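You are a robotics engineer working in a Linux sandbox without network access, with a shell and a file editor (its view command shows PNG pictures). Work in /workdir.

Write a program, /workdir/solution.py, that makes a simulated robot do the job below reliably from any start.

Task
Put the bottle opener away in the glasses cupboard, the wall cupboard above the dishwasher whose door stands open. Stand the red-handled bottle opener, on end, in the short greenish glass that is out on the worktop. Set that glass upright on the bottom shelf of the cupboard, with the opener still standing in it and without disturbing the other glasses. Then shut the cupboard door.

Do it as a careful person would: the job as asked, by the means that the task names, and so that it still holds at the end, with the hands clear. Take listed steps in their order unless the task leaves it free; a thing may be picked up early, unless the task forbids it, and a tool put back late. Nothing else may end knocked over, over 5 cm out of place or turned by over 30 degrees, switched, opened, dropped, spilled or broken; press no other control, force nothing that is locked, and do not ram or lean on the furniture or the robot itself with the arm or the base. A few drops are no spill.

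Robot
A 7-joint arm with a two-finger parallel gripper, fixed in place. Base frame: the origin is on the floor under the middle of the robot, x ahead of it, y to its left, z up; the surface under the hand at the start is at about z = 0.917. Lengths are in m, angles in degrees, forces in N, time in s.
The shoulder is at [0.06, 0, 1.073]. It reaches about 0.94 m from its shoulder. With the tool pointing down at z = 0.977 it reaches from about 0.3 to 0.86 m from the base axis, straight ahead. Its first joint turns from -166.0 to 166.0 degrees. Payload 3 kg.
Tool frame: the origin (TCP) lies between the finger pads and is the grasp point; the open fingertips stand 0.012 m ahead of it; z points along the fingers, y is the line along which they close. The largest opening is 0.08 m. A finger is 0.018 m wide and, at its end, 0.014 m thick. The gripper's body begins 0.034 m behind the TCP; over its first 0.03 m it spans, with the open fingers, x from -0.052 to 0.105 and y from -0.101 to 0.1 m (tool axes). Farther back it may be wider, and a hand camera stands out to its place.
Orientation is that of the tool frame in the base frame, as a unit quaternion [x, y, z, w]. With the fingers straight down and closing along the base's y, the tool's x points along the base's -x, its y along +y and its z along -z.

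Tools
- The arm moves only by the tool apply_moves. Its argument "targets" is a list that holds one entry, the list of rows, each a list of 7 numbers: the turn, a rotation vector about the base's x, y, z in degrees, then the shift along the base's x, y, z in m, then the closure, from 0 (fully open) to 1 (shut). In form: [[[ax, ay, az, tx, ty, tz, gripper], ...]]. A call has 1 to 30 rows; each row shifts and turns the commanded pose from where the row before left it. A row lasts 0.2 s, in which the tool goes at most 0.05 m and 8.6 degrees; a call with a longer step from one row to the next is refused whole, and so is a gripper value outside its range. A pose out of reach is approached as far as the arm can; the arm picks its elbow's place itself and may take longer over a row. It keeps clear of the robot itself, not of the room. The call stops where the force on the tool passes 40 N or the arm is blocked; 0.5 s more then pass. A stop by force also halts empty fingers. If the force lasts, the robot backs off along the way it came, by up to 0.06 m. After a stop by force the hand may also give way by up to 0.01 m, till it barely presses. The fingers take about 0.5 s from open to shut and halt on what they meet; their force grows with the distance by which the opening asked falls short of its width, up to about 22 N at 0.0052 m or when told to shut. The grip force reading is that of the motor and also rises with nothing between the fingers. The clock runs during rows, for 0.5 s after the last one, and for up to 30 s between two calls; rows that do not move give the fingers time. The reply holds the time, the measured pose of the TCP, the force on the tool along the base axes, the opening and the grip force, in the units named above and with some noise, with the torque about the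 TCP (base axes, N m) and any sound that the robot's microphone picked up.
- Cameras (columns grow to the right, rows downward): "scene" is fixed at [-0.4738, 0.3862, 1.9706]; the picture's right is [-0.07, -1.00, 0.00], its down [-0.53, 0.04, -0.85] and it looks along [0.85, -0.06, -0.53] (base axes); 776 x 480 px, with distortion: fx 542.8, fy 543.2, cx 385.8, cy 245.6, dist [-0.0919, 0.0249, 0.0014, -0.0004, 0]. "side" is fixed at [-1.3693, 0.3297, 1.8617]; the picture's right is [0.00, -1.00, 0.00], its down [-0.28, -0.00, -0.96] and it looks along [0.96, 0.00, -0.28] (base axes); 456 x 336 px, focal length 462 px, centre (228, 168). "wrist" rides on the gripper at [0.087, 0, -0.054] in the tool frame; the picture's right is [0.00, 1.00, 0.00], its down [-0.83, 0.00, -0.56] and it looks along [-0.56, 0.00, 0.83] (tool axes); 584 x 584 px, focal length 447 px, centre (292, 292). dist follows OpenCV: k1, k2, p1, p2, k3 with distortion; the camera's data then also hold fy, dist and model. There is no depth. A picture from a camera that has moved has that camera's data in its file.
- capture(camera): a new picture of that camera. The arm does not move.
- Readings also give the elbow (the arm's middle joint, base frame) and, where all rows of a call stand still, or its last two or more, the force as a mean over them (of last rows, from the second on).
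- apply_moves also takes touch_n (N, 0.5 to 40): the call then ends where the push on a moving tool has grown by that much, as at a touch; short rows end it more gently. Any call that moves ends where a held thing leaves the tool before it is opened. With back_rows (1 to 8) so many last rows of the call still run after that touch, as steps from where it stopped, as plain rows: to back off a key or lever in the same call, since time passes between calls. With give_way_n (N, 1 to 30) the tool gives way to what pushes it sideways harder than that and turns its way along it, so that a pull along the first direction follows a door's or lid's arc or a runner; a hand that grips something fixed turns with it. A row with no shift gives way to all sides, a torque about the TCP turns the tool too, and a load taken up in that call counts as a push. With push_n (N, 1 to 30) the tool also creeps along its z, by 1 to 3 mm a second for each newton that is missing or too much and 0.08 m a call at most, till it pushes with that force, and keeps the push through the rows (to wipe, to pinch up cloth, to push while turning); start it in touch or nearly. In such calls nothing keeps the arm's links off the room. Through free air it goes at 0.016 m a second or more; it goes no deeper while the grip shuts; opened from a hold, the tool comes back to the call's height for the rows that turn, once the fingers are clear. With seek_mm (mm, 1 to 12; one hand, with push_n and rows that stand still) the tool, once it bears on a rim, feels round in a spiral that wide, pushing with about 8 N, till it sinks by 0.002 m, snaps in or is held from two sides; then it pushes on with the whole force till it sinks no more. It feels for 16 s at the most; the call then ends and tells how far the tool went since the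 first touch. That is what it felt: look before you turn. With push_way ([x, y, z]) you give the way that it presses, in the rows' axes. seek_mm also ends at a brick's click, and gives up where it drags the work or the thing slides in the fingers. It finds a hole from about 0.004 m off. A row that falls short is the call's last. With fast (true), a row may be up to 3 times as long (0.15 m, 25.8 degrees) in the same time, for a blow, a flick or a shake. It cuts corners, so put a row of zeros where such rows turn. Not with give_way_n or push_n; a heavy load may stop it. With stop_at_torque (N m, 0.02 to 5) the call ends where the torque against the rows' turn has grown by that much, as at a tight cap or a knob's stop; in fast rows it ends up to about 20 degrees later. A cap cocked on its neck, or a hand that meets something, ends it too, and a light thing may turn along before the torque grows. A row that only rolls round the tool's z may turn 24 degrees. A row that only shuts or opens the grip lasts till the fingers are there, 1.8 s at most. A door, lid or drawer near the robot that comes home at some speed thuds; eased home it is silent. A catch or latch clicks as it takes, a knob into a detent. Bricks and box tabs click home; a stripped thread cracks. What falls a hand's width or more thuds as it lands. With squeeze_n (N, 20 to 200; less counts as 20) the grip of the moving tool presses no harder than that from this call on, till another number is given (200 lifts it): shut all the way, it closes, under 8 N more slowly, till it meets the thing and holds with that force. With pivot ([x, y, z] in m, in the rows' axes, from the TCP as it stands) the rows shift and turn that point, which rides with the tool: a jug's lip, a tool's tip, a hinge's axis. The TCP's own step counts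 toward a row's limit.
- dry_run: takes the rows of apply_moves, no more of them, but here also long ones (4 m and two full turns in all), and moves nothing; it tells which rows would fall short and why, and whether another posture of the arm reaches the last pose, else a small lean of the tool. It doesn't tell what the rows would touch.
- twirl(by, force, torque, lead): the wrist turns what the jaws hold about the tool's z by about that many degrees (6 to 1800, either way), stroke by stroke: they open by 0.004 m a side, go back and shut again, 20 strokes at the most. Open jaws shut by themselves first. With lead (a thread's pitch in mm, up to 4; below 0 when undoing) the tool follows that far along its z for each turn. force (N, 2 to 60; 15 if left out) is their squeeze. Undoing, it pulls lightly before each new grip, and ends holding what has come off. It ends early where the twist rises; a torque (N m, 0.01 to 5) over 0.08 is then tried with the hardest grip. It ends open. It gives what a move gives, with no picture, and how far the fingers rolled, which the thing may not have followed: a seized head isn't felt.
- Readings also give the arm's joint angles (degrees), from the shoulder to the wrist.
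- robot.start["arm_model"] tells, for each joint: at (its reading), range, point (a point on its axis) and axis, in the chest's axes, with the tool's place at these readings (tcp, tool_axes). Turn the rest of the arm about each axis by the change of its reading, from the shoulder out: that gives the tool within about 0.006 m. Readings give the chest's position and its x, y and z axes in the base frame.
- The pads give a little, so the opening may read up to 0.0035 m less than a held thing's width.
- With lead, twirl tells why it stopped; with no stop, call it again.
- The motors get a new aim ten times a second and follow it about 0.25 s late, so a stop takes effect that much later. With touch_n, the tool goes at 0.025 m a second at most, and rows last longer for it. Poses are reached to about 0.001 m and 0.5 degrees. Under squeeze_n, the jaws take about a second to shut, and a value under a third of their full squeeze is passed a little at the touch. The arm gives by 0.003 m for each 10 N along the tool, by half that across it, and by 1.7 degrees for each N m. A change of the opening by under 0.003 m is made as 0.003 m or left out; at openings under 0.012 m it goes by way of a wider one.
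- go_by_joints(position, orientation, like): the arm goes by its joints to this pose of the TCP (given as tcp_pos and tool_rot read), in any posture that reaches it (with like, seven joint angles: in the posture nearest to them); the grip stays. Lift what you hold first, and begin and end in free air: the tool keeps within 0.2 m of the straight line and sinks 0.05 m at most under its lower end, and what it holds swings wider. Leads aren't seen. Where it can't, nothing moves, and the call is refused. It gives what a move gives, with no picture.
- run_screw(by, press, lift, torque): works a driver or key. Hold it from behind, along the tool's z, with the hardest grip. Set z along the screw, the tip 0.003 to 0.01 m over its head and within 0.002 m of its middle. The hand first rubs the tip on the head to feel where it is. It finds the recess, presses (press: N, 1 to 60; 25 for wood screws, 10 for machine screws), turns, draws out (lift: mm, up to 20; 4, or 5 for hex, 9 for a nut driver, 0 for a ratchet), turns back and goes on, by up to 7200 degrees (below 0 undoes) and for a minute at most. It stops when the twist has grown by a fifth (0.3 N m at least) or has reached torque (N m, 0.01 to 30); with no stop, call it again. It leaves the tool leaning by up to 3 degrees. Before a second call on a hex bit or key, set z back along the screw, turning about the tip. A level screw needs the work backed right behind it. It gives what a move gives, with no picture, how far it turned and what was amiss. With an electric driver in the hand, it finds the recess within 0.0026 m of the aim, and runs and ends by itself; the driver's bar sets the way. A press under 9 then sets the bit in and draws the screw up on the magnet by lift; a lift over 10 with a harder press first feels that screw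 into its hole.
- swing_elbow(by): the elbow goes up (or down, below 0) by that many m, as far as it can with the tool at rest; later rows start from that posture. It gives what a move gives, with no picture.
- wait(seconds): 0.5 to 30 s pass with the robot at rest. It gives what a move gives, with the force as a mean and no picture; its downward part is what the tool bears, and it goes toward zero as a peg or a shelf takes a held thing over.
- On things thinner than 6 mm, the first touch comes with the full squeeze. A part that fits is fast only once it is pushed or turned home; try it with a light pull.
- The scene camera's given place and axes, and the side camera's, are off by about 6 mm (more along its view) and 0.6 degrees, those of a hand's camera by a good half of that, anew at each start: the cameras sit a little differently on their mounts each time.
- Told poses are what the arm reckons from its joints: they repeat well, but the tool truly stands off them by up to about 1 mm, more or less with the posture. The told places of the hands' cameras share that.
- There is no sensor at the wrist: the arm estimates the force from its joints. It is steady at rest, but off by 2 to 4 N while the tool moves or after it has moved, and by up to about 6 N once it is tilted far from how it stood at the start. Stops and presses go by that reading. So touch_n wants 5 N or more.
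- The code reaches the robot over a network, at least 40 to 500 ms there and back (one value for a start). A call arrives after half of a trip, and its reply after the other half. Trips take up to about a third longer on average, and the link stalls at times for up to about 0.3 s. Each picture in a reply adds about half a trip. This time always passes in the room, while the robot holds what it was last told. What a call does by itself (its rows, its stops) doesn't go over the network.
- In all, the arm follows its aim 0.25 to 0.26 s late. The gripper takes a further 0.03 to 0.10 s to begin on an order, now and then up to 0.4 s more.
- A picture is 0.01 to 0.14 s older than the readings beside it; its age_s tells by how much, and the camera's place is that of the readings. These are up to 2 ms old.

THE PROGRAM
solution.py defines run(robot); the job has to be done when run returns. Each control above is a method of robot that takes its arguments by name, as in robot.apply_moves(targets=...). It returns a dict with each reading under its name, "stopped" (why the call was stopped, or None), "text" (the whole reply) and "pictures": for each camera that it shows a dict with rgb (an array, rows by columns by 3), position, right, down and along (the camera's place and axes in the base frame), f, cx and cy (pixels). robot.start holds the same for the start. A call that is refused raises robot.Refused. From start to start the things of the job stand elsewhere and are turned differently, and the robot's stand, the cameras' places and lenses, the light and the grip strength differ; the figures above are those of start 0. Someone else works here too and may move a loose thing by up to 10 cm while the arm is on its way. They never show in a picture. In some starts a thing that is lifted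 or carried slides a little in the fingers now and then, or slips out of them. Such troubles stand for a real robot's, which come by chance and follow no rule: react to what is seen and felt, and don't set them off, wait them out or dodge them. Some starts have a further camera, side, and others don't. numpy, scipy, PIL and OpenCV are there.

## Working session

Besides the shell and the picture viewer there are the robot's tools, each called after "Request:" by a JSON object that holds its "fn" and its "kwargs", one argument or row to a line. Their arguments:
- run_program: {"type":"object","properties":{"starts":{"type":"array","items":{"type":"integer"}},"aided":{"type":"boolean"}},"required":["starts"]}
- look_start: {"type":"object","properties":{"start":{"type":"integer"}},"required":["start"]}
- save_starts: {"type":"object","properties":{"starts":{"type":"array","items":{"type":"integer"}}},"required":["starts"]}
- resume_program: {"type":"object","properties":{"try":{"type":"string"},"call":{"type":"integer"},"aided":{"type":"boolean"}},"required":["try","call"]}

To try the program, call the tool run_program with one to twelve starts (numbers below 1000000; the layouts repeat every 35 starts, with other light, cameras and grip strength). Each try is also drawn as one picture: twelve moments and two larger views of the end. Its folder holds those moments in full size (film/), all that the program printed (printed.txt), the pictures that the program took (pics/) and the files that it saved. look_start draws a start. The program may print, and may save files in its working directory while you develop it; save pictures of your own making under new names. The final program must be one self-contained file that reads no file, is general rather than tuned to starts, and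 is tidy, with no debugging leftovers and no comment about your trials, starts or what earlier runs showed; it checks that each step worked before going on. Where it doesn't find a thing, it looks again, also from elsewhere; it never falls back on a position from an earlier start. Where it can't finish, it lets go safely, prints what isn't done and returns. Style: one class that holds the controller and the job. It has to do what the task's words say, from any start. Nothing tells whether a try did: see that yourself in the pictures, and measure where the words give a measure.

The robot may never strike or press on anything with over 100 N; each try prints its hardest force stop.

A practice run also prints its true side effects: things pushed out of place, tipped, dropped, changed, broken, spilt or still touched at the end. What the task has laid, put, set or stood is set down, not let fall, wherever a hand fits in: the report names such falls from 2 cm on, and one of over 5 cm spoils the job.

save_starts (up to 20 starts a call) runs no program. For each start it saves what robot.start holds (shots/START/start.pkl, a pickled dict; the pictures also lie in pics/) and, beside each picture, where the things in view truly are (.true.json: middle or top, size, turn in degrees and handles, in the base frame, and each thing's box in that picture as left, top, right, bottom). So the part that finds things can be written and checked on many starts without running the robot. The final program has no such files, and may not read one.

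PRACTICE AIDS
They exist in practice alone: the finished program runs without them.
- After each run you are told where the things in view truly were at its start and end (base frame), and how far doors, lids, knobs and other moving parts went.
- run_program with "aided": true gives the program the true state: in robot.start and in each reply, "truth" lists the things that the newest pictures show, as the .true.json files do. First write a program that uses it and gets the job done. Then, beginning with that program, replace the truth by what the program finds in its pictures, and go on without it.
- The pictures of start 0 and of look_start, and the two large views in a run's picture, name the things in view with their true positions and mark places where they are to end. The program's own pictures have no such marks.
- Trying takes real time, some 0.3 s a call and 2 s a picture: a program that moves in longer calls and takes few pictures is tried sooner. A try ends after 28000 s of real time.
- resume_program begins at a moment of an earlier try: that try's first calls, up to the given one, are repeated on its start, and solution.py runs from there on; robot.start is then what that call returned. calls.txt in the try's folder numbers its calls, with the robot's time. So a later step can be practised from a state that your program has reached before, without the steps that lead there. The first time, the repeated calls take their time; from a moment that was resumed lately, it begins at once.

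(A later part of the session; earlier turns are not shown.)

Request:
{"fn": "run_program", "kwargs": {
  "starts": [350,351,352,353,354,355,356,357,358,359,360,361]
}}

```text
start 350: the program ran to its end; ended at 170 s after 77 calls; force stops 0; side effects: none; picture: runs/030_start350/film.png
truly, at the start (base frame, m): bottle opener middle [0.463, 0.274, 0.922], turned 153.0 degrees; green glass middle [0.503, 0.437, 0.95], turned 8.0 degrees; glasses cupboard bottom shelf top [0.696, 0.462, 1.364], turned -90.0 degrees; glasses cupboard door middle [0.278, 0.611, 1.705], turned to 62.0 degrees (shut 0.0, open 105.0); back left burner cap middle [0.655, 0.005, 0.94], turned -90.0 degrees; back left pan support middle [0.655, 0.005, 0.938], turned -90.0 degrees; front left pan support middle [0.415, -0.02, 0.938], turned -90.0 degrees; front right burner cap middle [0.47, -0.31, 0.94], turned -90.0 degrees; back right burner cap middle [0.665, -0.3, 0.94], turned -90.0 degrees; front right pan support middle [0.47, -0.31, 0.938], turned -90.0 degrees; back right pan support middle [0.665, -0.3, 0.938], turned -90.0 degrees
truly, at the end (base frame, m): bottle opener middle [0.642, 0.301, 1.435], turned 179.0 degrees; green glass middle [0.629, 0.301, 1.404], turned 14.0 degrees; glasses cupboard door middle [0.539, 0.462, 1.705], turned to -0.0 degrees (shut 0.0, open 105.0); tall glass middle [0.62, 0.327, 1.67], turned -88.0 degrees; tall glass middle [0.621, 0.42, 1.67], turned -81.0 degrees; tall glass middle [0.622, 0.242, 1.67], turned -99.0 degrees; water glass middle [0.75, 0.454, 1.412], turned -90.0 degrees
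truly, parts that move: glasses cupboard door turns from 0 (shut) to 105 (open) degrees: 62 at the start, -0 to 62 on the way, -0 at the end; oven function knob turns from 0 (shut) to 180 (open) degrees: 0 at the start, 0 to 0 on the way, 0 at the end
Done: the glass stands in the shut cupboard with the opener in it.

start 351: the program ran to its end; ended at 166 s after 72 calls; force stops 0; side effects: none; picture: runs/030_start351/film.png
truly, at the start (base frame, m): bottle opener middle [0.667, -0.366, 0.922], turned -45.0 degrees; green glass middle [0.62, -0.091, 0.95], turned -151.0 degrees; glasses cupboard door middle [0.735, 0.2, 1.705], turned to 62.0 degrees (shut 0.0, open 105.0); tall glass middle [0.776, -0.242, 1.67], turned -133.0 degrees; tall glass middle [0.717, -0.303, 1.67], turned -144.0 degrees
truly, at the end (base frame, m): bottle opener middle [0.768, -0.278, 1.435], turned 120.0 degrees; green glass middle [0.761, -0.268, 1.404], turned -133.0 degrees; glasses cupboard door middle [0.813, -0.09, 1.705], turned to -0.0 degrees (shut 0.0, open 105.0)
truly, parts that move: glasses cupboard door turns from 0 (shut) to 105 (open) degrees: 62 at the start, -0 to 62 on the way, -0 at the end; left grease filter turns from 0 (shut) to 70 (open) degrees: 0.2 at the start, 0.2 to 0.2 on the way, 0.2 at the end; dishwasher programme button slides from 0 (shut) to 3 (open) mm: -0 at the start, -0 to -0 on the way, -0 at the end; dishwasher start button slides from 0 (shut) to 3 (open) mm: -0 at the start, -0 to -0 on the way, -0 at the end; oven function knob turns from 0 (shut) to 180 (open) degrees: 0 at the start, 0 to 0 on the way, 0 at the end; gas hob front left knob turns from 0 (shut) to 160 (open) degrees: 0 at the start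, 0 to 0 on the way, 0 at the end
Done: the glass stands in the shut cupboard with the opener in it.

start 352: the program ran to its end; ended at 216 s after 99 calls; force stops 0; side effects: none; picture: runs/030_start352/film.png
truly, at the start (base frame, m): bottle opener middle [0.309, 0.117, 0.922], turned -32.0 degrees; green glass middle [0.556, 0.469, 0.95], turned 64.0 degrees; glasses cupboard door middle [0.278, 0.511, 1.705], turned to 62.0 degrees (shut 0.0, open 105.0); water glass middle [0.75, 0.222, 1.412], turned -90.0 degrees; tall glass middle [0.622, 0.142, 1.67], turned -99.0 degrees; front left burner cap middle [0.415, -0.12, 0.94], turned -90.0 degrees; front left pan support middle [0.415, -0.12, 0.938], turned -90.0 degrees; tall glass middle [0.62, 0.227, 1.67], turned -88.0 degrees; back left burner cap middle [0.655, -0.095, 0.94], turned -90.0 degrees
truly, at the end (base frame, m): bottle opener middle [0.638, 0.203, 1.435], turned -172.0 degrees; green glass middle [0.626, 0.2, 1.404], turned 78.0 degrees; glasses cupboard door middle [0.539, 0.362, 1.705], turned to -0.0 degrees (shut 0.0, open 105.0); tall glass middle [0.62, 0.227, 1.67], turned -88.0 degrees; tall glass middle [0.622, 0.142, 1.67], turned -99.0 degrees
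truly, parts that move: glasses cupboard door turns from 0 (shut) to 105 (open) degrees: 62 at the start, -0 to 62 on the way, -0 at the end; gas hob front left knob turns from 0 (shut) to 160 (open) degrees: 0 at the start, 0 to 0 on the way, 0 at the end; gas hob back left knob turns from 0 (shut) to 160 (open) degrees: 0 at the start, 0 to 0 on the way, 0 at the end; oven temperature knob turns from 0 (shut) to 260 (open) degrees: 0 at the start, 0 to 0 on the way, 0 at the end
Done: the glass stands in the shut cupboard with the opener in it.

start 353: the program ran to its end; ended at 183 s after 86 calls; force stops 0; side effects: none; picture: runs/030_start353/film.png
truly, at the start (base frame, m): bottle opener middle [0.734, 0.015, 0.922], turned 42.0 degrees; green glass middle [0.754, 0.367, 0.95], turned -67.0 degrees; glasses cupboard bottom shelf top [0.946, 0.212, 1.364], turned -90.0 degrees; glasses cupboard door middle [0.528, 0.361, 1.705], turned to 62.0 degrees (shut 0.0, open 105.0); water glass middle [0.875, 0.319, 1.412], turned -75.0 degrees; water glass middle [0.87, 0.415, 1.412], turned -82.0 degrees
truly, at the end (base frame, m): bottle opener middle [0.888, 0.047, 1.435], turned -173.0 degrees; green glass middle [0.876, 0.045, 1.404], turned -76.0 degrees; glasses cupboard bottom shelf top [0.946, 0.212, 1.364], turned -90.0 degrees; glasses cupboard door middle [0.789, 0.212, 1.705], turned to -0.0 degrees (shut 0.0, open 105.0); water glass middle [0.875, 0.319, 1.412], turned -75.0 degrees; tall glass middle [0.871, 0.17, 1.67], turned -81.0 degrees; water glass middle [0.87, 0.415, 1.412], turned -82.0 degrees; tall glass middle [0.87, 0.077, 1.67], turned -88.0 degrees; tall glass middle [0.872, 0.265, 1.67], turned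 -89.0 degrees; water glass middle [1.0, 0.306, 1.412], turned -90.0 degrees; tall glass middle [0.872, 0.361, 1.67], turned -90.0 degrees
truly, parts that move: glasses cupboard door turns from 0 (shut) to 105 (open) degrees: 62 at the start, -0 to 62 on the way, -0 at the end
Done: the glass stands in the shut cupboard with the opener in it.

start 354: the program ran to its end; ended at 229 s after 103 calls; force stops 0; side effects: none; picture: runs/030_start354/film.png
truly, at the start (base frame, m): bottle opener middle [0.817, 0.093, 0.922], turned 149.0 degrees; green glass middle [0.732, -0.063, 0.95], turned -151.0 degrees; glasses cupboard bottom shelf top [0.96, -0.094, 1.364], turned -135.0 degrees; glasses cupboard door middle [0.77, 0.306, 1.705], turned to 62.0 degrees (shut 0.0, open 105.0); water glass middle [0.869, -0.086, 1.412], turned -120.0 degrees; water glass middle [0.934, -0.013, 1.412], turned -127.0 degrees; water glass middle [0.878, -0.253, 1.412], turned -135.0 degrees; water glass middle [0.949, -0.182, 1.412], turned -135.0 degrees
truly, at the end (base frame, m): bottle opener middle [0.802, -0.168, 1.435], turned 117.0 degrees; green glass middle [0.796, -0.157, 1.404], turned -141.0 degrees; glasses cupboard door middle [0.849, 0.016, 1.705], turned to -0.0 degrees (shut 0.0, open 105.0); water glass middle [0.869, -0.086, 1.412], turned -120.0 degrees; tall glass middle [0.811, -0.136, 1.67], turned -133.0 degrees; tall glass middle [0.877, -0.071, 1.67], turned -126.0 degrees; tall glass middle [0.752, -0.197, 1.67], turned -144.0 degrees; water glass middle [0.878, -0.253, 1.412], turned -135.0 degrees; water glass middle [0.949, -0.182, 1.412], turned -135.0 degrees
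truly, parts that move: glasses cupboard door turns from 0 (shut) to 105 (open) degrees: 62 at the start, -0 to 62 on the way, -0 at the end; oven function knob turns from 0 (shut) to 180 (open) degrees: 0 at the start, 0 to 0 on the way, 0 at the end
Setback: what was held has slipped out.
Done: the glass stands in the shut cupboard with the opener in it.

start 355: the program ran to its end; ended at 307 s after 135 calls; force stops 0; side effects: none; picture: runs/030_start355/film.png
truly, at the start (base frame, m): bottle opener middle [0.33, -0.093, 0.922], turned -70.0 degrees; green glass middle [0.474, 0.047, 0.95], turned 66.0 degrees; glasses cupboard door middle [0.558, 0.164, 1.705], turned to 62.0 degrees (shut 0.0, open 105.0); water glass middle [0.759, -0.125, 1.412], turned -120.0 degrees; water glass middle [0.824, -0.053, 1.412], turned -127.0 degrees; tall glass middle [0.733, -0.146, 1.67], turned -134.0 degrees; tall glass middle [0.665, -0.212, 1.67], turned -126.0 degrees; tall glass middle [0.801, -0.078, 1.67], turned -135.0 degrees; tall glass middle [0.599, -0.277, 1.67], turned -133.0 degrees; kitchen roll middle [0.916, -0.017, 1.043], turned -135.0 degrees
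truly, at the end (base frame, m): bottle opener middle [0.584, -0.32, 1.435], turned 77.0 degrees; green glass middle [0.587, -0.307, 1.404], turned 51.0 degrees; glasses cupboard door middle [0.637, -0.125, 1.705], turned to -0.0 degrees (shut 0.0, open 105.0); tall glass middle [0.599, -0.277, 1.67], turned -133.0 degrees; tall glass middle [0.665, -0.212, 1.67], turned -126.0 degrees; water glass middle [0.759, -0.125, 1.412], turned -120.0 degrees; tall glass middle [0.733, -0.146, 1.67], turned -134.0 degrees
truly, parts that move: glasses cupboard door turns from 0 (shut) to 105 (open) degrees: 62 at the start, -0 to 62 on the way, -0 at the end; dishwasher start button slides from 0 (shut) to 3 (open) mm: -0 at the start, -0 to -0 on the way, -0 at the end; dishwasher programme button slides from 0 (shut) to 3 (open) mm: -0 at the start, -0 to -0 on the way, -0 at the end; oven function knob turns from 0 (shut) to 180 (open) degrees: 0 at the start, 0 to 0 on the way, 0 at the end
Setback: what was held has slipped out.
Done: the glass stands in the shut cupboard with the opener in it.

start 356: the program ran to its end; ended at 218 s after 102 calls; force stops 0; side effects: none; picture: runs/030_start356/film.png
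truly, at the start (base frame, m): bottle opener middle [0.22, -0.612, 0.922], turned -81.0 degrees; green glass middle [0.5, -0.628, 0.95], turned -70.0 degrees; glasses cupboard door middle [0.611, -0.278, 1.705], turned to 62.0 degrees (shut 0.0, open 105.0)
truly, at the end (base frame, m): bottle opener middle [0.305, -0.636, 1.435], turned 92.0 degrees; green glass middle [0.304, -0.623, 1.404], turned -62.0 degrees; glasses cupboard door middle [0.462, -0.539, 1.705], turned to -0.0 degrees (shut 0.0, open 105.0); tall glass middle [0.515, -0.622, 1.67], turned -179.0 degrees
truly, parts that move: glasses cupboard door turns from 0 (shut) to 105 (open) degrees: 62 at the start, -0 to 62 on the way, -0 at the end
Setback: the fingers missed the opener.
Done: the glass stands in the shut cupboard with the opener in it.

start 357: the program ran to its end; ended at 194 s after 91 calls; force stops 0; side effects: none; picture: runs/030_start357/film.png
truly, at the start (base frame, m): bottle opener middle [0.722, -0.014, 0.922], turned 22.0 degrees; green glass middle [0.685, 0.29, 0.95], turned -115.0 degrees; glasses cupboard bottom shelf top [1.046, 0.212, 1.364], turned -90.0 degrees; glasses cupboard door middle [0.628, 0.361, 1.705], turned to 62.0 degrees (shut 0.0, open 105.0)
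truly, at the end (base frame, m): bottle opener middle [0.958, 0.063, 1.435], turned -64.0 degrees; green glass middle [0.964, 0.052, 1.404], turned -115.0 degrees; glasses cupboard bottom shelf top [1.046, 0.212, 1.364], turned -90.0 degrees; glasses cupboard door middle [0.889, 0.212, 1.705], turned to -0.0 degrees (shut 0.0, open 105.0); water glass middle [0.975, 0.313, 1.412], turned -75.0 degrees; tall glass middle [0.97, 0.077, 1.67], turned -88.0 degrees; tall glass middle [0.971, 0.17, 1.67], turned -81.0 degrees; tall glass middle [0.972, -0.008, 1.67], turned -99.0 degrees; tall glass middle [0.972, 0.265, 1.67], turned -89.0 degrees; water glass middle [0.97, 0.41, 1.412], turned -82.0 degrees; water glass middle [1.1, 0.201, 1.412], turned -90.0 degrees
truly, parts that move: glasses cupboard door turns from 0 (shut) to 105 (open) degrees: 62 at the start, -0 to 62 on the way, -0 at the end
Done: the glass stands in the shut cupboard with the opener in it.

start 358: the program ran to its end; ended at 190 s after 84 calls; force stops 0; side effects: none; picture: runs/030_start358/film.png
truly, at the start (base frame, m): bottle opener middle [0.639, -0.327, 0.922], turned 88.0 degrees; green glass middle [0.703, -0.195, 0.95], turned -14.0 degrees; glasses cupboard door middle [0.629, 0.164, 1.705], turned to 62.0 degrees (shut 0.0, open 105.0); water glass middle [0.798, -0.157, 1.412], turned -120.0 degrees; water glass middle [0.863, -0.085, 1.412], turned -127.0 degrees; tall glass middle [0.67, -0.277, 1.67], turned -133.0 degrees; water glass middle [0.948, -0.183, 1.412], turned -135.0 degrees; tall glass middle [0.736, -0.212, 1.67], turned -126.0 degrees; tall glass middle [0.804, -0.146, 1.67], turned -134.0 degrees
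truly, at the end (base frame, m): bottle opener middle [0.67, -0.313, 1.435], turned 145.0 degrees; green glass middle [0.66, -0.307, 1.404], turned -1.0 degrees; glasses cupboard door middle [0.707, -0.125, 1.705], turned to -0.0 degrees (shut 0.0, open 105.0); water glass middle [0.798, -0.157, 1.412], turned -120.0 degrees; tall glass middle [0.67, -0.277, 1.67], turned -133.0 degrees; tall glass middle [0.736, -0.212, 1.67], turned -126.0 degrees; tall glass middle [0.804, -0.146, 1.67], turned -134.0 degrees; water glass middle [0.863, -0.085, 1.412], turned -127.0 degrees
truly, parts that move: glasses cupboard door turns from 0 (shut) to 105 (open) degrees: 62 at the start, -0 to 62 on the way, -0 at the end
Done: the glass stands in the shut cupboard with the opener in it.

start 359: the program ran to its end; ended at 193 s after 83 calls; force stops 0; side effects: none; picture: runs/030_start359/film.png
truly, at the start (base frame, m): bottle opener middle [0.552, -0.071, 0.922], turned 164.0 degrees; green glass middle [0.584, 0.206, 0.95], turned 139.0 degrees; glasses cupboard bottom shelf top [0.846, 0.212, 1.364], turned -90.0 degrees; glasses cupboard door middle [0.428, 0.361, 1.705], turned to 62.0 degrees (shut 0.0, open 105.0); water glass middle [0.775, 0.192, 1.412], turned -75.0 degrees; water glass middle [0.77, 0.289, 1.412], turned -82.0 degrees; water glass middle [0.9, 0.28, 1.412], turned -90.0 degrees; tall glass middle [0.77, 0.077, 1.67], turned -88.0 degrees; tall glass middle [0.771, 0.17, 1.67], turned -81.0 degrees; tall glass middle [0.772, -0.008, 1.67], turned -99.0 degrees; tall glass middle [0.772, 0.265, 1.67], turned -89.0 degrees
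truly, at the end (base frame, m): bottle opener middle [0.777, 0.047, 1.436], turned 167.0 degrees; green glass middle [0.765, 0.052, 1.404], turned 131.0 degrees; glasses cupboard bottom shelf top [0.846, 0.212, 1.364], turned -90.0 degrees; glasses cupboard door middle [0.689, 0.212, 1.705], turned to -0.0 degrees (shut 0.0, open 105.0); water glass middle [0.775, 0.192, 1.412], turned -75.0 degrees; water glass middle [0.77, 0.289, 1.412], turned -82.0 degrees; tall glass middle [0.771, 0.17, 1.67], turned -81.0 degrees; tall glass middle [0.77, 0.077, 1.67], turned -88.0 degrees; tall glass middle [0.772, 0.265, 1.67], turned -89.0 degrees; water glass middle [0.9, 0.28, 1.412], turned -90.0 degrees; tall glass middle [0.772, 0.361, 1.67], turned -90.0 degrees
truly, parts that move: glasses cupboard door turns from 0 (shut) to 105 (open) degrees: 62 at the start, -0 to 62 on the way, -0 at the end; oven function knob turns from 0 (shut) to 180 (open) degrees: 0 at the start, 0 to 0 on the way, 0 at the end
Done: the glass stands in the shut cupboard with the opener in it.

start 360: the program ran to its end; ended at 193 s after 79 calls; force stops 0; side effects: none; picture: runs/030_start360/film.png
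truly, at the start (base frame, m): bottle opener middle [0.643, -0.48, 0.922], turned 20.0 degrees; green glass middle [0.692, -0.296, 0.95], turned -22.0 degrees; glasses cupboard bottom shelf top [0.818, -0.377, 1.364], turned -135.0 degrees; glasses cupboard door middle [0.629, 0.023, 1.705], turned to 62.0 degrees (shut 0.0, open 105.0); water glass middle [0.805, -0.291, 1.412], turned -120.0 degrees; water glass middle [0.869, -0.22, 1.412], turned -127.0 degrees; water glass middle [0.884, -0.389, 1.412], turned -135.0 degrees; tall glass middle [0.67, -0.419, 1.67], turned -133.0 degrees; tall glass middle [0.736, -0.354, 1.67], turned -126.0 degrees
truly, at the end (base frame, m): bottle opener middle [0.672, -0.446, 1.435], turned 135.0 degrees; green glass middle [0.663, -0.438, 1.404], turned -11.0 degrees; glasses cupboard door middle [0.707, -0.267, 1.705], turned to 0.0 degrees (shut 0.0, open 105.0); water glass middle [0.805, -0.291, 1.412], turned -120.0 degrees; water glass middle [0.869, -0.22, 1.412], turned -127.0 degrees; tall glass middle [0.736, -0.354, 1.67], turned -126.0 degrees; tall glass middle [0.67, -0.419, 1.67], turned -133.0 degrees; tall glass middle [0.804, -0.288, 1.67], turned -134.0 degrees; tall glass middle [0.872, -0.22, 1.67], turned -135.0 degrees; water glass middle [0.955, -0.318, 1.412], turned -135.0 degrees
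truly, parts that move: glasses cupboard door turns from 0 (shut) to 105 (open) degrees: 62 at the start, 0 to 62 on the way, 0 at the end
Done: the glass stands in the shut cupboard with the opener in it.

start 361: the program ran to its end; ended at 209 s after 90 calls; force stops 0; side effects: none; picture: runs/030_start361/film.png
truly, at the start (base frame, m): bottle opener middle [0.603, -0.408, 0.922], turned 158.0 degrees; green glass middle [0.516, -0.223, 0.95], turned 8.0 degrees; glasses cupboard bottom shelf top [0.818, -0.377, 1.364], turned -135.0 degrees; glasses cupboard door middle [0.629, 0.023, 1.705], turned to 62.0 degrees (shut 0.0, open 105.0); water glass middle [0.74, -0.356, 1.412], turned -120.0 degrees; water glass middle [0.804, -0.285, 1.412], turned -127.0 degrees; water glass middle [0.819, -0.454, 1.412], turned -135.0 degrees; water glass middle [0.748, -0.525, 1.412], turned -135.0 degrees; water glass middle [0.89, -0.383, 1.412], turned -135.0 degrees; tall glass middle [0.67, -0.419, 1.67], turned -133.0 degrees; tall glass middle [0.736, -0.354, 1.67], turned -126.0 degrees
truly, at the end (base frame, m): bottle opener middle [0.686, -0.447, 1.435], turned 163.0 degrees; green glass middle [0.674, -0.444, 1.404], turned 61.0 degrees; glasses cupboard bottom shelf top [0.818, -0.377, 1.364], turned -135.0 degrees; glasses cupboard door middle [0.707, -0.267, 1.705], turned to -0.0 degrees (shut 0.0, open 105.0); water glass middle [0.74, -0.356, 1.412], turned -120.0 degrees; water glass middle [0.804, -0.285, 1.412], turned -127.0 degrees; tall glass middle [0.736, -0.354, 1.67], turned -126.0 degrees; tall glass middle [0.67, -0.419, 1.67], turned -133.0 degrees; tall glass middle [0.804, -0.288, 1.67], turned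 -134.0 degrees; tall glass middle [0.611, -0.48, 1.67], turned -144.0 degrees; water glass middle [0.819, -0.454, 1.412], turned -135.0 degrees; tall glass middle [0.872, -0.22, 1.67], turned -135.0 degrees; water glass middle [0.89, -0.383, 1.412], turned -135.0 degrees; tall glass middle [0.813, -0.403, 1.67], turned -144.0 degrees
truly, parts that move: glasses cupboard door turns from 0 (shut) to 105 (open) degrees: 62 at the start, -0 to 62 on the way, -0 at the end; dishwasher door turns from 0 (shut) to 88 (open) degrees: 0 at the start, 0 to 0 on the way, 0 at the end
Done: the glass stands in the shut cupboard with the opener in it.
```

```bash
cd /workdir && md5sum solution.py && wc -l solution.py && ls runs | tail -5 && pgrep -af python | head
```

```text
9581f4b8f724d61bd43cd0bc1dff6650  solution.py
1536 solution.py
030_start357
030_start358
030_start359
030_start360
030_start361
```

Request:
{"fn": "run_program", "kwargs": {
  "starts": [362,363,364,365,366,367,368,369,370,371,372,373]
}}

```text
start 362: the program ran to its end; ended at 250 s after 98 calls; force stops 0; side effects: none; picture: runs/031_start362/film.png
truly, at the start (base frame, m): bottle opener middle [0.505, -0.098, 0.922], turned 125.0 degrees; green glass middle [0.566, 0.078, 0.95], turned -60.0 degrees; glasses cupboard bottom shelf top [0.796, 0.162, 1.364], turned -90.0 degrees; glasses cupboard door middle [0.378, 0.311, 1.705], turned to 62.0 degrees (shut 0.0, open 105.0); water glass middle [0.725, 0.171, 1.412], turned -75.0 degrees; water glass middle [0.72, 0.268, 1.412], turned -82.0 degrees; water glass middle [0.85, 0.059, 1.412], turned -90.0 degrees; water glass middle [0.85, 0.159, 1.412], turned -90.0 degrees; water glass middle [0.85, 0.259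, 1.412], turned -90.0 degrees; tall glass middle [0.72, 0.027, 1.67], turned -88.0 degrees; tall glass middle [0.721, 0.12, 1.67], turned -81.0 degrees; tall glass middle [0.722, -0.058, 1.67], turned -99.0 degrees; tall glass middle [0.722, 0.215, 1.67], turned -89.0 degrees; tall glass middle [0.81, 0.14, 1.67], turned -99.0 degrees
truly, at the end (base frame, m): bottle opener middle [0.735, 0.01, 1.435], turned 161.0 degrees; green glass middle [0.723, 0.014, 1.404], turned -45.0 degrees; glasses cupboard bottom shelf top [0.796, 0.162, 1.364], turned -90.0 degrees; glasses cupboard door middle [0.639, 0.162, 1.705], turned to -0.0 degrees (shut 0.0, open 105.0); water glass middle [0.725, 0.171, 1.412], turned -75.0 degrees; water glass middle [0.72, 0.268, 1.412], turned -82.0 degrees; tall glass middle [0.72, 0.027, 1.67], turned -88.0 degrees; tall glass middle [0.721, 0.12, 1.67], turned -81.0 degrees; tall glass middle [0.722, 0.215, 1.67], turned -89.0 degrees
truly, parts that move: glasses cupboard door turns from 0 (shut) to 105 (open) degrees: 62 at the start, -0 to 62 on the way, -0 at the end
Setback: there is no room for the arm.
Done: the glass stands in the shut cupboard with the opener in it.

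start 363: the program ran to its end; ended at 197 s after 76 calls; force stops 0; side effects: none; picture: runs/031_start363/film.png
truly, at the start (base frame, m): bottle opener middle [0.551, 0.186, 0.922], turned -11.0 degrees; green glass middle [0.624, 0.443, 0.95], turned 154.0 degrees; glasses cupboard door middle [0.378, 0.611, 1.705], turned to 62.0 degrees (shut 0.0, open 105.0); front left burner cap middle [0.515, -0.02, 0.94], turned -90.0 degrees; front left pan support middle [0.515, -0.02, 0.938], turned -90.0 degrees; back left burner cap middle [0.755, 0.005, 0.94], turned -90.0 degrees; back left pan support middle [0.755, 0.005, 0.938], turned -90.0 degrees; tall glass middle [0.722, 0.242, 1.67], turned -99.0 degrees
truly, at the end (base frame, m): bottle opener middle [0.739, 0.302, 1.435], turned 176.0 degrees; green glass middle [0.727, 0.302, 1.404], turned 159.0 degrees; glasses cupboard door middle [0.639, 0.462, 1.705], turned to -0.0 degrees (shut 0.0, open 105.0); tall glass middle [0.72, 0.327, 1.67], turned -88.0 degrees; tall glass middle [0.722, 0.242, 1.67], turned -99.0 degrees
truly, parts that move: glasses cupboard door turns from 0 (shut) to 105 (open) degrees: 62 at the start, -0 to 62 on the way, -0 at the end; left grease filter turns from 0 (shut) to 70 (open) degrees: 0.2 at the start, 0.2 to 0.2 on the way, 0.2 at the end; oven function knob turns from 0 (shut) to 180 (open) degrees: 0 at the start, 0 to 0 on the way, 0 at the end; gas hob front left knob turns from 0 (shut) to 160 (open) degrees: 0 at the start, 0 to 0 on the way, 0 at the end
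Done: the glass stands in the shut cupboard with the opener in it.

start 364: the program ran to its end; ended at 194 s after 76 calls; force stops 0; side effects: none; picture: runs/031_start364/film.png
truly, at the start (base frame, m): bottle opener middle [0.66, -0.324, 0.922], turned 147.0 degrees; green glass middle [0.783, -0.124, 0.95], turned -97.0 degrees; glasses cupboard door middle [0.629, 0.164, 1.705], turned to 62.0 degrees (shut 0.0, open 105.0); water glass middle [0.835, -0.12, 1.412], turned -120.0 degrees; water glass middle [0.9, -0.047, 1.412], turned -127.0 degrees; water glass middle [0.915, -0.216, 1.412], turned -135.0 degrees; tall glass middle [0.736, -0.212, 1.67], turned -126.0 degrees; tall glass middle [0.67, -0.277, 1.67], turned -133.0 degrees; tall glass middle [0.804, -0.146, 1.67], turned -134.0 degrees; water glass middle [0.986, -0.146, 1.412], turned -135.0 degrees
truly, at the end (base frame, m): bottle opener middle [0.661, -0.307, 1.435], turned 139.0 degrees; green glass middle [0.651, -0.299, 1.404], turned -92.0 degrees; glasses cupboard door middle [0.707, -0.125, 1.705], turned to -0.0 degrees (shut 0.0, open 105.0); water glass middle [0.835, -0.12, 1.412], turned -120.0 degrees; tall glass middle [0.736, -0.212, 1.67], turned -126.0 degrees; water glass middle [0.9, -0.047, 1.412], turned -127.0 degrees; tall glass middle [0.804, -0.146, 1.67], turned -134.0 degrees
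truly, parts that move: glasses cupboard door turns from 0 (shut) to 105 (open) degrees: 62 at the start, -0 to 62 on the way, -0 at the end; left grease filter turns from 0 (shut) to 70 (open) degrees: 0.2 at the start, 0.2 to 0.2 on the way, 0.2 at the end
Done: the glass stands in the shut cupboard with the opener in it.

start 365: the program ran to its end; ended at 204 s after 83 calls; force stops 0; side effects: none; picture: runs/031_start365/film.png
truly, at the start (base frame, m): bottle opener middle [0.502, -0.205, 0.922], turned 84.0 degrees; green glass middle [0.653, 0.001, 0.95], turned 32.0 degrees; glasses cupboard door middle [0.629, 0.164, 1.705], turned to 62.0 degrees (shut 0.0, open 105.0); water glass middle [0.848, -0.067, 1.412], turned -120.0 degrees; water glass middle [0.913, 0.005, 1.412], turned -127.0 degrees; water glass middle [0.928, -0.164, 1.412], turned -135.0 degrees; tall glass middle [0.67, -0.277, 1.67], turned -133.0 degrees
truly, at the end (base frame, m): bottle opener middle [0.667, -0.311, 1.435], turned 138.0 degrees; green glass middle [0.658, -0.303, 1.404], turned 28.0 degrees; glasses cupboard door middle [0.707, -0.125, 1.705], turned to 0.0 degrees (shut 0.0, open 105.0); tall glass middle [0.67, -0.277, 1.67], turned -133.0 degrees; tall glass middle [0.611, -0.339, 1.67], turned -144.0 degrees
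truly, parts that move: glasses cupboard door turns from 0 (shut) to 105 (open) degrees: 62 at the start, 0 to 62 on the way, 0 at the end; gas hob front left knob turns from 0 (shut) to 160 (open) degrees: 0 at the start, 0 to 0 on the way, 0 at the end
Done: the glass stands in the shut cupboard with the opener in it.

start 366: the program ran to its end; ended at 196 s after 82 calls; force stops 0; side effects: none; picture: runs/031_start366/film.png
truly, at the start (base frame, m): bottle opener middle [0.4, -0.096, 0.922], turned -178.0 degrees; green glass middle [0.694, 0.054, 0.95], turned -146.0 degrees; glasses cupboard door middle [0.558, 0.164, 1.705], turned to 62.0 degrees (shut 0.0, open 105.0); tall glass middle [0.665, -0.212, 1.67], turned -126.0 degrees; kitchen roll middle [0.916, -0.017, 1.043], turned -135.0 degrees; tall glass middle [0.599, -0.277, 1.67], turned -133.0 degrees
truly, at the end (base frame, m): bottle opener middle [0.594, -0.307, 1.435], turned 143.0 degrees; green glass middle [0.583, -0.3, 1.404], turned -165.0 degrees; glasses cupboard door middle [0.637, -0.125, 1.705], turned to -0.0 degrees (shut 0.0, open 105.0); tall glass middle [0.665, -0.212, 1.67], turned -126.0 degrees; tall glass middle [0.599, -0.277, 1.67], turned -133.0 degrees; tall glass middle [0.54, -0.339, 1.67], turned -144.0 degrees
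truly, parts that move: glasses cupboard door turns from 0 (shut) to 105 (open) degrees: 62 at the start, -0 to 62 on the way, -0 at the end; dishwasher power button slides from 0 (shut) to 3 (open) mm: -0 at the start, -0 to -0 on the way, -0 at the end; oven function knob turns from 0 (shut) to 180 (open) degrees: 0 at the start, 0 to 0 on the way, 0 at the end
Done: the glass stands in the shut cupboard with the opener in it.

start 367: the program ran to its end; ended at 180 s after 78 calls; force stops 0; side effects: none; picture: runs/031_start367/film.png
truly, at the start (base frame, m): bottle opener middle [0.494, -0.273, 0.922], turned -123.0 degrees; green glass middle [0.708, -0.289, 0.95], turned -149.0 degrees; glasses cupboard bottom shelf top [0.748, -0.307, 1.364], turned -135.0 degrees; glasses cupboard door middle [0.558, 0.094, 1.705], turned to 62.0 degrees (shut 0.0, open 105.0)
truly, at the end (base frame, m): bottle opener middle [0.596, -0.38, 1.435], turned 129.0 degrees; green glass middle [0.588, -0.371, 1.404], turned -135.0 degrees; glasses cupboard bottom shelf top [0.748, -0.307, 1.364], turned -135.0 degrees; glasses cupboard door middle [0.637, -0.196, 1.705], turned to -0.0 degrees (shut 0.0, open 105.0); water glass middle [0.708, -0.247, 1.412], turned -120.0 degrees; water glass middle [0.772, -0.175, 1.412], turned -127.0 degrees; tall glass middle [0.599, -0.348, 1.67], turned -133.0 degrees; tall glass middle [0.665, -0.283, 1.67], turned -126.0 degrees; tall glass middle [0.733, -0.217, 1.67], turned -134.0 degrees; water glass middle [0.787, -0.344, 1.412], turned -135.0 degrees
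truly, parts that move: glasses cupboard door turns from 0 (shut) to 105 (open) degrees: 62 at the start, -0 to 62 on the way, -0 at the end
Done: the glass stands in the shut cupboard with the opener in it.

start 368: the program ran to its end; ended at 278 s after 108 calls; force stops 0; side effects: none; picture: runs/031_start368/film.png
truly, at the start (base frame, m): bottle opener middle [0.675, -0.256, 0.922], turned -28.0 degrees; green glass middle [0.457, -0.025, 0.95], turned -19.0 degrees; glasses cupboard door middle [0.629, 0.164, 1.705], turned to 62.0 degrees (shut 0.0, open 105.0); water glass middle [0.904, -0.044, 1.412], turned -127.0 degrees; tall glass middle [0.736, -0.212, 1.67], turned -126.0 degrees; tall glass middle [0.67, -0.277, 1.67], turned -133.0 degrees; tall glass middle [0.804, -0.146, 1.67], turned -134.0 degrees; tall glass middle [0.611, -0.339, 1.67], turned -144.0 degrees
truly, at the end (base frame, m): bottle opener middle [0.663, -0.312, 1.435], turned 117.0 degrees; green glass middle [0.657, -0.301, 1.404], turned 0.0 degrees; glasses cupboard door middle [0.707, -0.125, 1.705], turned to -0.0 degrees (shut 0.0, open 105.0); tall glass middle [0.67, -0.277, 1.67], turned -133.0 degrees; tall glass middle [0.611, -0.339, 1.67], turned -144.0 degrees
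truly, parts that move: glasses cupboard door turns from 0 (shut) to 105 (open) degrees: 62 at the start, -0 to 62 on the way, -0 at the end; oven function knob turns from 0 (shut) to 180 (open) degrees: 0 at the start, 0 to 0 on the way, 0 at the end; dishwasher programme button slides from 0 (shut) to 3 (open) mm: -0 at the start, -0 to -0 on the way, -0 at the end; dishwasher start button slides from 0 (shut) to 3 (open) mm: -0 at the start, -0 to -0 on the way, -0 at the end
Setback: what was held has slipped out.
Done: the glass stands in the shut cupboard with the opener in it.

start 369: the program ran to its end; ended at 206 s after 79 calls; force stops 0; side effects: none; picture: runs/031_start369/film.png
truly, at the start (base frame, m): bottle opener middle [0.492, 0.327, 0.922], turned -151.0 degrees; green glass middle [0.338, 0.499, 0.95], turned 81.0 degrees; glasses cupboard bottom shelf top [0.696, 0.462, 1.364], turned -90.0 degrees; glasses cupboard door middle [0.278, 0.611, 1.705], turned to 62.0 degrees (shut 0.0, open 105.0); back left burner cap middle [0.655, 0.005, 0.94], turned -90.0 degrees; back left pan support middle [0.655, 0.005, 0.938], turned -90.0 degrees; front left burner cap middle [0.415, -0.02, 0.94], turned -90.0 degrees; front left pan support middle [0.415, -0.02, 0.938], turned -90.0 degrees; back right burner cap middle [0.665, -0.3, 0.94], turned -90.0 degrees; water glass middle [0.75, 0.308, 1.412], turned -90.0 degrees; front right burner cap middle [0.47, -0.31, 0.94], turned -90.0 degrees; back right pan support middle [0.665, -0.3, 0.938], turned -90.0 degrees; front right pan support middle [0.47, -0.31, 0.938], turned -90.0 degrees
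truly, at the end (base frame, m): bottle opener middle [0.626, 0.306, 1.435], turned -153.0 degrees; green glass middle [0.615, 0.299, 1.404], turned 79.0 degrees; glasses cupboard bottom shelf top [0.696, 0.462, 1.364], turned -90.0 degrees; glasses cupboard door middle [0.539, 0.462, 1.705], turned to 0.0 degrees (shut 0.0, open 105.0); water glass middle [0.625, 0.42, 1.412], turned -75.0 degrees; tall glass middle [0.62, 0.327, 1.67], turned -88.0 degrees; tall glass middle [0.621, 0.42, 1.67], turned -81.0 degrees; tall glass middle [0.622, 0.242, 1.67], turned -99.0 degrees; water glass middle [0.75, 0.308, 1.412], turned -90.0 degrees; water glass middle [0.75, 0.408, 1.412], turned -90.0 degrees
truly, parts that move: glasses cupboard door turns from 0 (shut) to 105 (open) degrees: 62 at the start, 0 to 62 on the way, 0 at the end; left grease filter turns from 0 (shut) to 70 (open) degrees: 0.2 at the start, 0.2 to 0.2 on the way, 0.2 at the end; dishwasher start button slides from 0 (shut) to 3 (open) mm: -0 at the start, -0 to -0 on the way, -0 at the end; dishwasher programme button slides from 0 (shut) to 3 (open) mm: -0 at the start, -0 to -0 on the way, -0 at the end; oven function knob turns from 0 (shut) to 180 (open) degrees: 0 at the start, 0 to 0 on the way, 0 at the end; dishwasher power button slides from 0 (shut) to 3 (open) mm: -0 at the start, -0 to -0 on the way, -0 at the end
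Done: the glass stands in the shut cupboard with the opener in it.

start 370: the program ran to its end; ended at 170 s after 71 calls; force stops 0; side effects: none; picture: runs/031_start370/film.png
truly, at the start (base frame, m): bottle opener middle [0.467, -0.241, 0.922], turned 15.0 degrees; green glass middle [0.651, -0.272, 0.95], turned 97.0 degrees; glasses cupboard bottom shelf top [0.818, -0.236, 1.364], turned -135.0 degrees; glasses cupboard door middle [0.629, 0.164, 1.705], turned to 62.0 degrees (shut 0.0, open 105.0)
truly, at the end (base frame, m): bottle opener middle [0.666, -0.31, 1.435], turned 137.0 degrees; green glass middle [0.656, -0.302, 1.404], turned 120.0 degrees; glasses cupboard door middle [0.707, -0.125, 1.705], turned to -0.0 degrees (shut 0.0, open 105.0); water glass middle [0.844, -0.111, 1.412], turned -120.0 degrees; tall glass middle [0.804, -0.146, 1.67], turned -134.0 degrees
truly, parts that move: glasses cupboard door turns from 0 (shut) to 105 (open) degrees: 62 at the start, -0 to 62 on the way, -0 at the end; oven function knob turns from 0 (shut) to 180 (open) degrees: 0 at the start, 0 to 0 on the way, 0 at the end; gas hob front left knob turns from 0 (shut) to 160 (open) degrees: 0 at the start, 0 to 0 on the way, 0 at the end; gas hob back left knob turns from 0 (shut) to 160 (open) degrees: 0 at the start, 0 to 0 on the way, 0 at the end
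Done: the glass stands in the shut cupboard with the opener in it.

start 371: the program ran to its end; ended at 193 s after 85 calls; force stops 0; side effects: none; picture: runs/031_start371/film.png
truly, at the start (base frame, m): bottle opener middle [0.684, -0.383, 0.922], turned 99.0 degrees; green glass middle [0.879, -0.036, 0.95], turned 139.0 degrees; glasses cupboard door middle [0.7, 0.164, 1.705], turned to 62.0 degrees (shut 0.0, open 105.0); water glass middle [0.832, -0.193, 1.412], turned -120.0 degrees; water glass middle [0.897, -0.122, 1.412], turned -127.0 degrees; tall glass middle [0.74, -0.277, 1.67], turned -133.0 degrees; tall glass middle [0.807, -0.212, 1.67], turned -126.0 degrees
truly, at the end (base frame, m): bottle opener middle [0.736, -0.312, 1.435], turned 118.0 degrees; green glass middle [0.729, -0.302, 1.404], turned 127.0 degrees; glasses cupboard door middle [0.778, -0.125, 1.705], turned to -0.0 degrees (shut 0.0, open 105.0); water glass middle [0.897, -0.122, 1.412], turned -127.0 degrees
truly, parts that move: glasses cupboard door turns from 0 (shut) to 105 (open) degrees: 62 at the start, -0 to 62 on the way, -0 at the end; left grease filter turns from 0 (shut) to 70 (open) degrees: 0.2 at the start, 0.2 to 0.2 on the way, 0.2 at the end
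Done: the glass stands in the shut cupboard with the opener in it.

start 372: the program ran to its end; ended at 381 s after 170 calls; force stops 0; side effects: none; picture: runs/031_start372/film.png
truly, at the start (base frame, m): bottle opener middle [0.578, -0.272, 0.922], turned 79.0 degrees; green glass middle [0.581, 0.081, 0.95], turned -89.0 degrees; glasses cupboard door middle [0.629, 0.164, 1.705], turned to 62.0 degrees (shut 0.0, open 105.0); water glass middle [0.8, -0.155, 1.412], turned -120.0 degrees; water glass middle [0.865, -0.083, 1.412], turned -127.0 degrees; water glass middle [0.95, -0.181, 1.412], turned -135.0 degrees; tall glass middle [0.736, -0.212, 1.67], turned -126.0 degrees; tall glass middle [0.804, -0.146, 1.67], turned -134.0 degrees; tall glass middle [0.67, -0.277, 1.67], turned -133.0 degrees
truly, at the end (base frame, m): bottle opener middle [0.661, -0.317, 1.433], turned 112.0 degrees; green glass middle [0.656, -0.301, 1.404], turned -105.0 degrees; glasses cupboard door middle [0.707, -0.125, 1.705], turned to -0.0 degrees (shut 0.0, open 105.0); tall glass middle [0.67, -0.277, 1.67], turned -133.0 degrees; tall glass middle [0.736, -0.212, 1.67], turned -126.0 degrees; tall glass middle [0.611, -0.339, 1.67], turned -144.0 degrees
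truly, parts that move: glasses cupboard door turns from 0 (shut) to 105 (open) degrees: 62 at the start, -0 to 62 on the way, -0 at the end; oven function knob turns from 0 (shut) to 180 (open) degrees: 0 at the start, 0 to 0 on the way, 0 at the end; dishwasher programme button slides from 0 (shut) to 3 (open) mm: -0 at the start, -0 to -0 on the way, -0 at the end
Setback: what was held has slipped out.
Setback: what was held has slipped out.
Setback: what was held has slipped out.
Done: the glass stands in the shut cupboard with the opener in it.

start 373: the program ran to its end; ended at 200 s after 86 calls; force stops 0; side effects: none; picture: runs/031_start373/film.png
truly, at the start (base frame, m): bottle opener middle [0.39, -0.135, 0.922], turned -67.0 degrees; green glass middle [0.796, -0.1, 0.95], turned 96.0 degrees; glasses cupboard door middle [0.629, 0.164, 1.705], turned to 62.0 degrees (shut 0.0, open 105.0); water glass middle [0.745, -0.209, 1.412], turned -120.0 degrees; water glass middle [0.81, -0.137, 1.412], turned -127.0 degrees; tall glass middle [0.67, -0.277, 1.67], turned -133.0 degrees; tall glass middle [0.804, -0.146, 1.67], turned -134.0 degrees
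truly, at the end (base frame, m): bottle opener middle [0.672, -0.307, 1.435], turned 156.0 degrees; green glass middle [0.66, -0.302, 1.404], turned 109.0 degrees; glasses cupboard door middle [0.707, -0.125, 1.705], turned to -0.0 degrees (shut 0.0, open 105.0); tall glass middle [0.67, -0.277, 1.67], turned -133.0 degrees; tall glass middle [0.611, -0.339, 1.67], turned -144.0 degrees
truly, parts that move: glasses cupboard door turns from 0 (shut) to 105 (open) degrees: 62 at the start, -0 to 62 on the way, -0 at the end; oven function knob turns from 0 (shut) to 180 (open) degrees: 0 at the start, 0 to 0 on the way, 0 at the end; dishwasher start button slides from 0 (shut) to 3 (open) mm: -0 at the start, -0 to -0 on the way, -0 at the end
Done: the glass stands in the shut cupboard with the opener in it.
```

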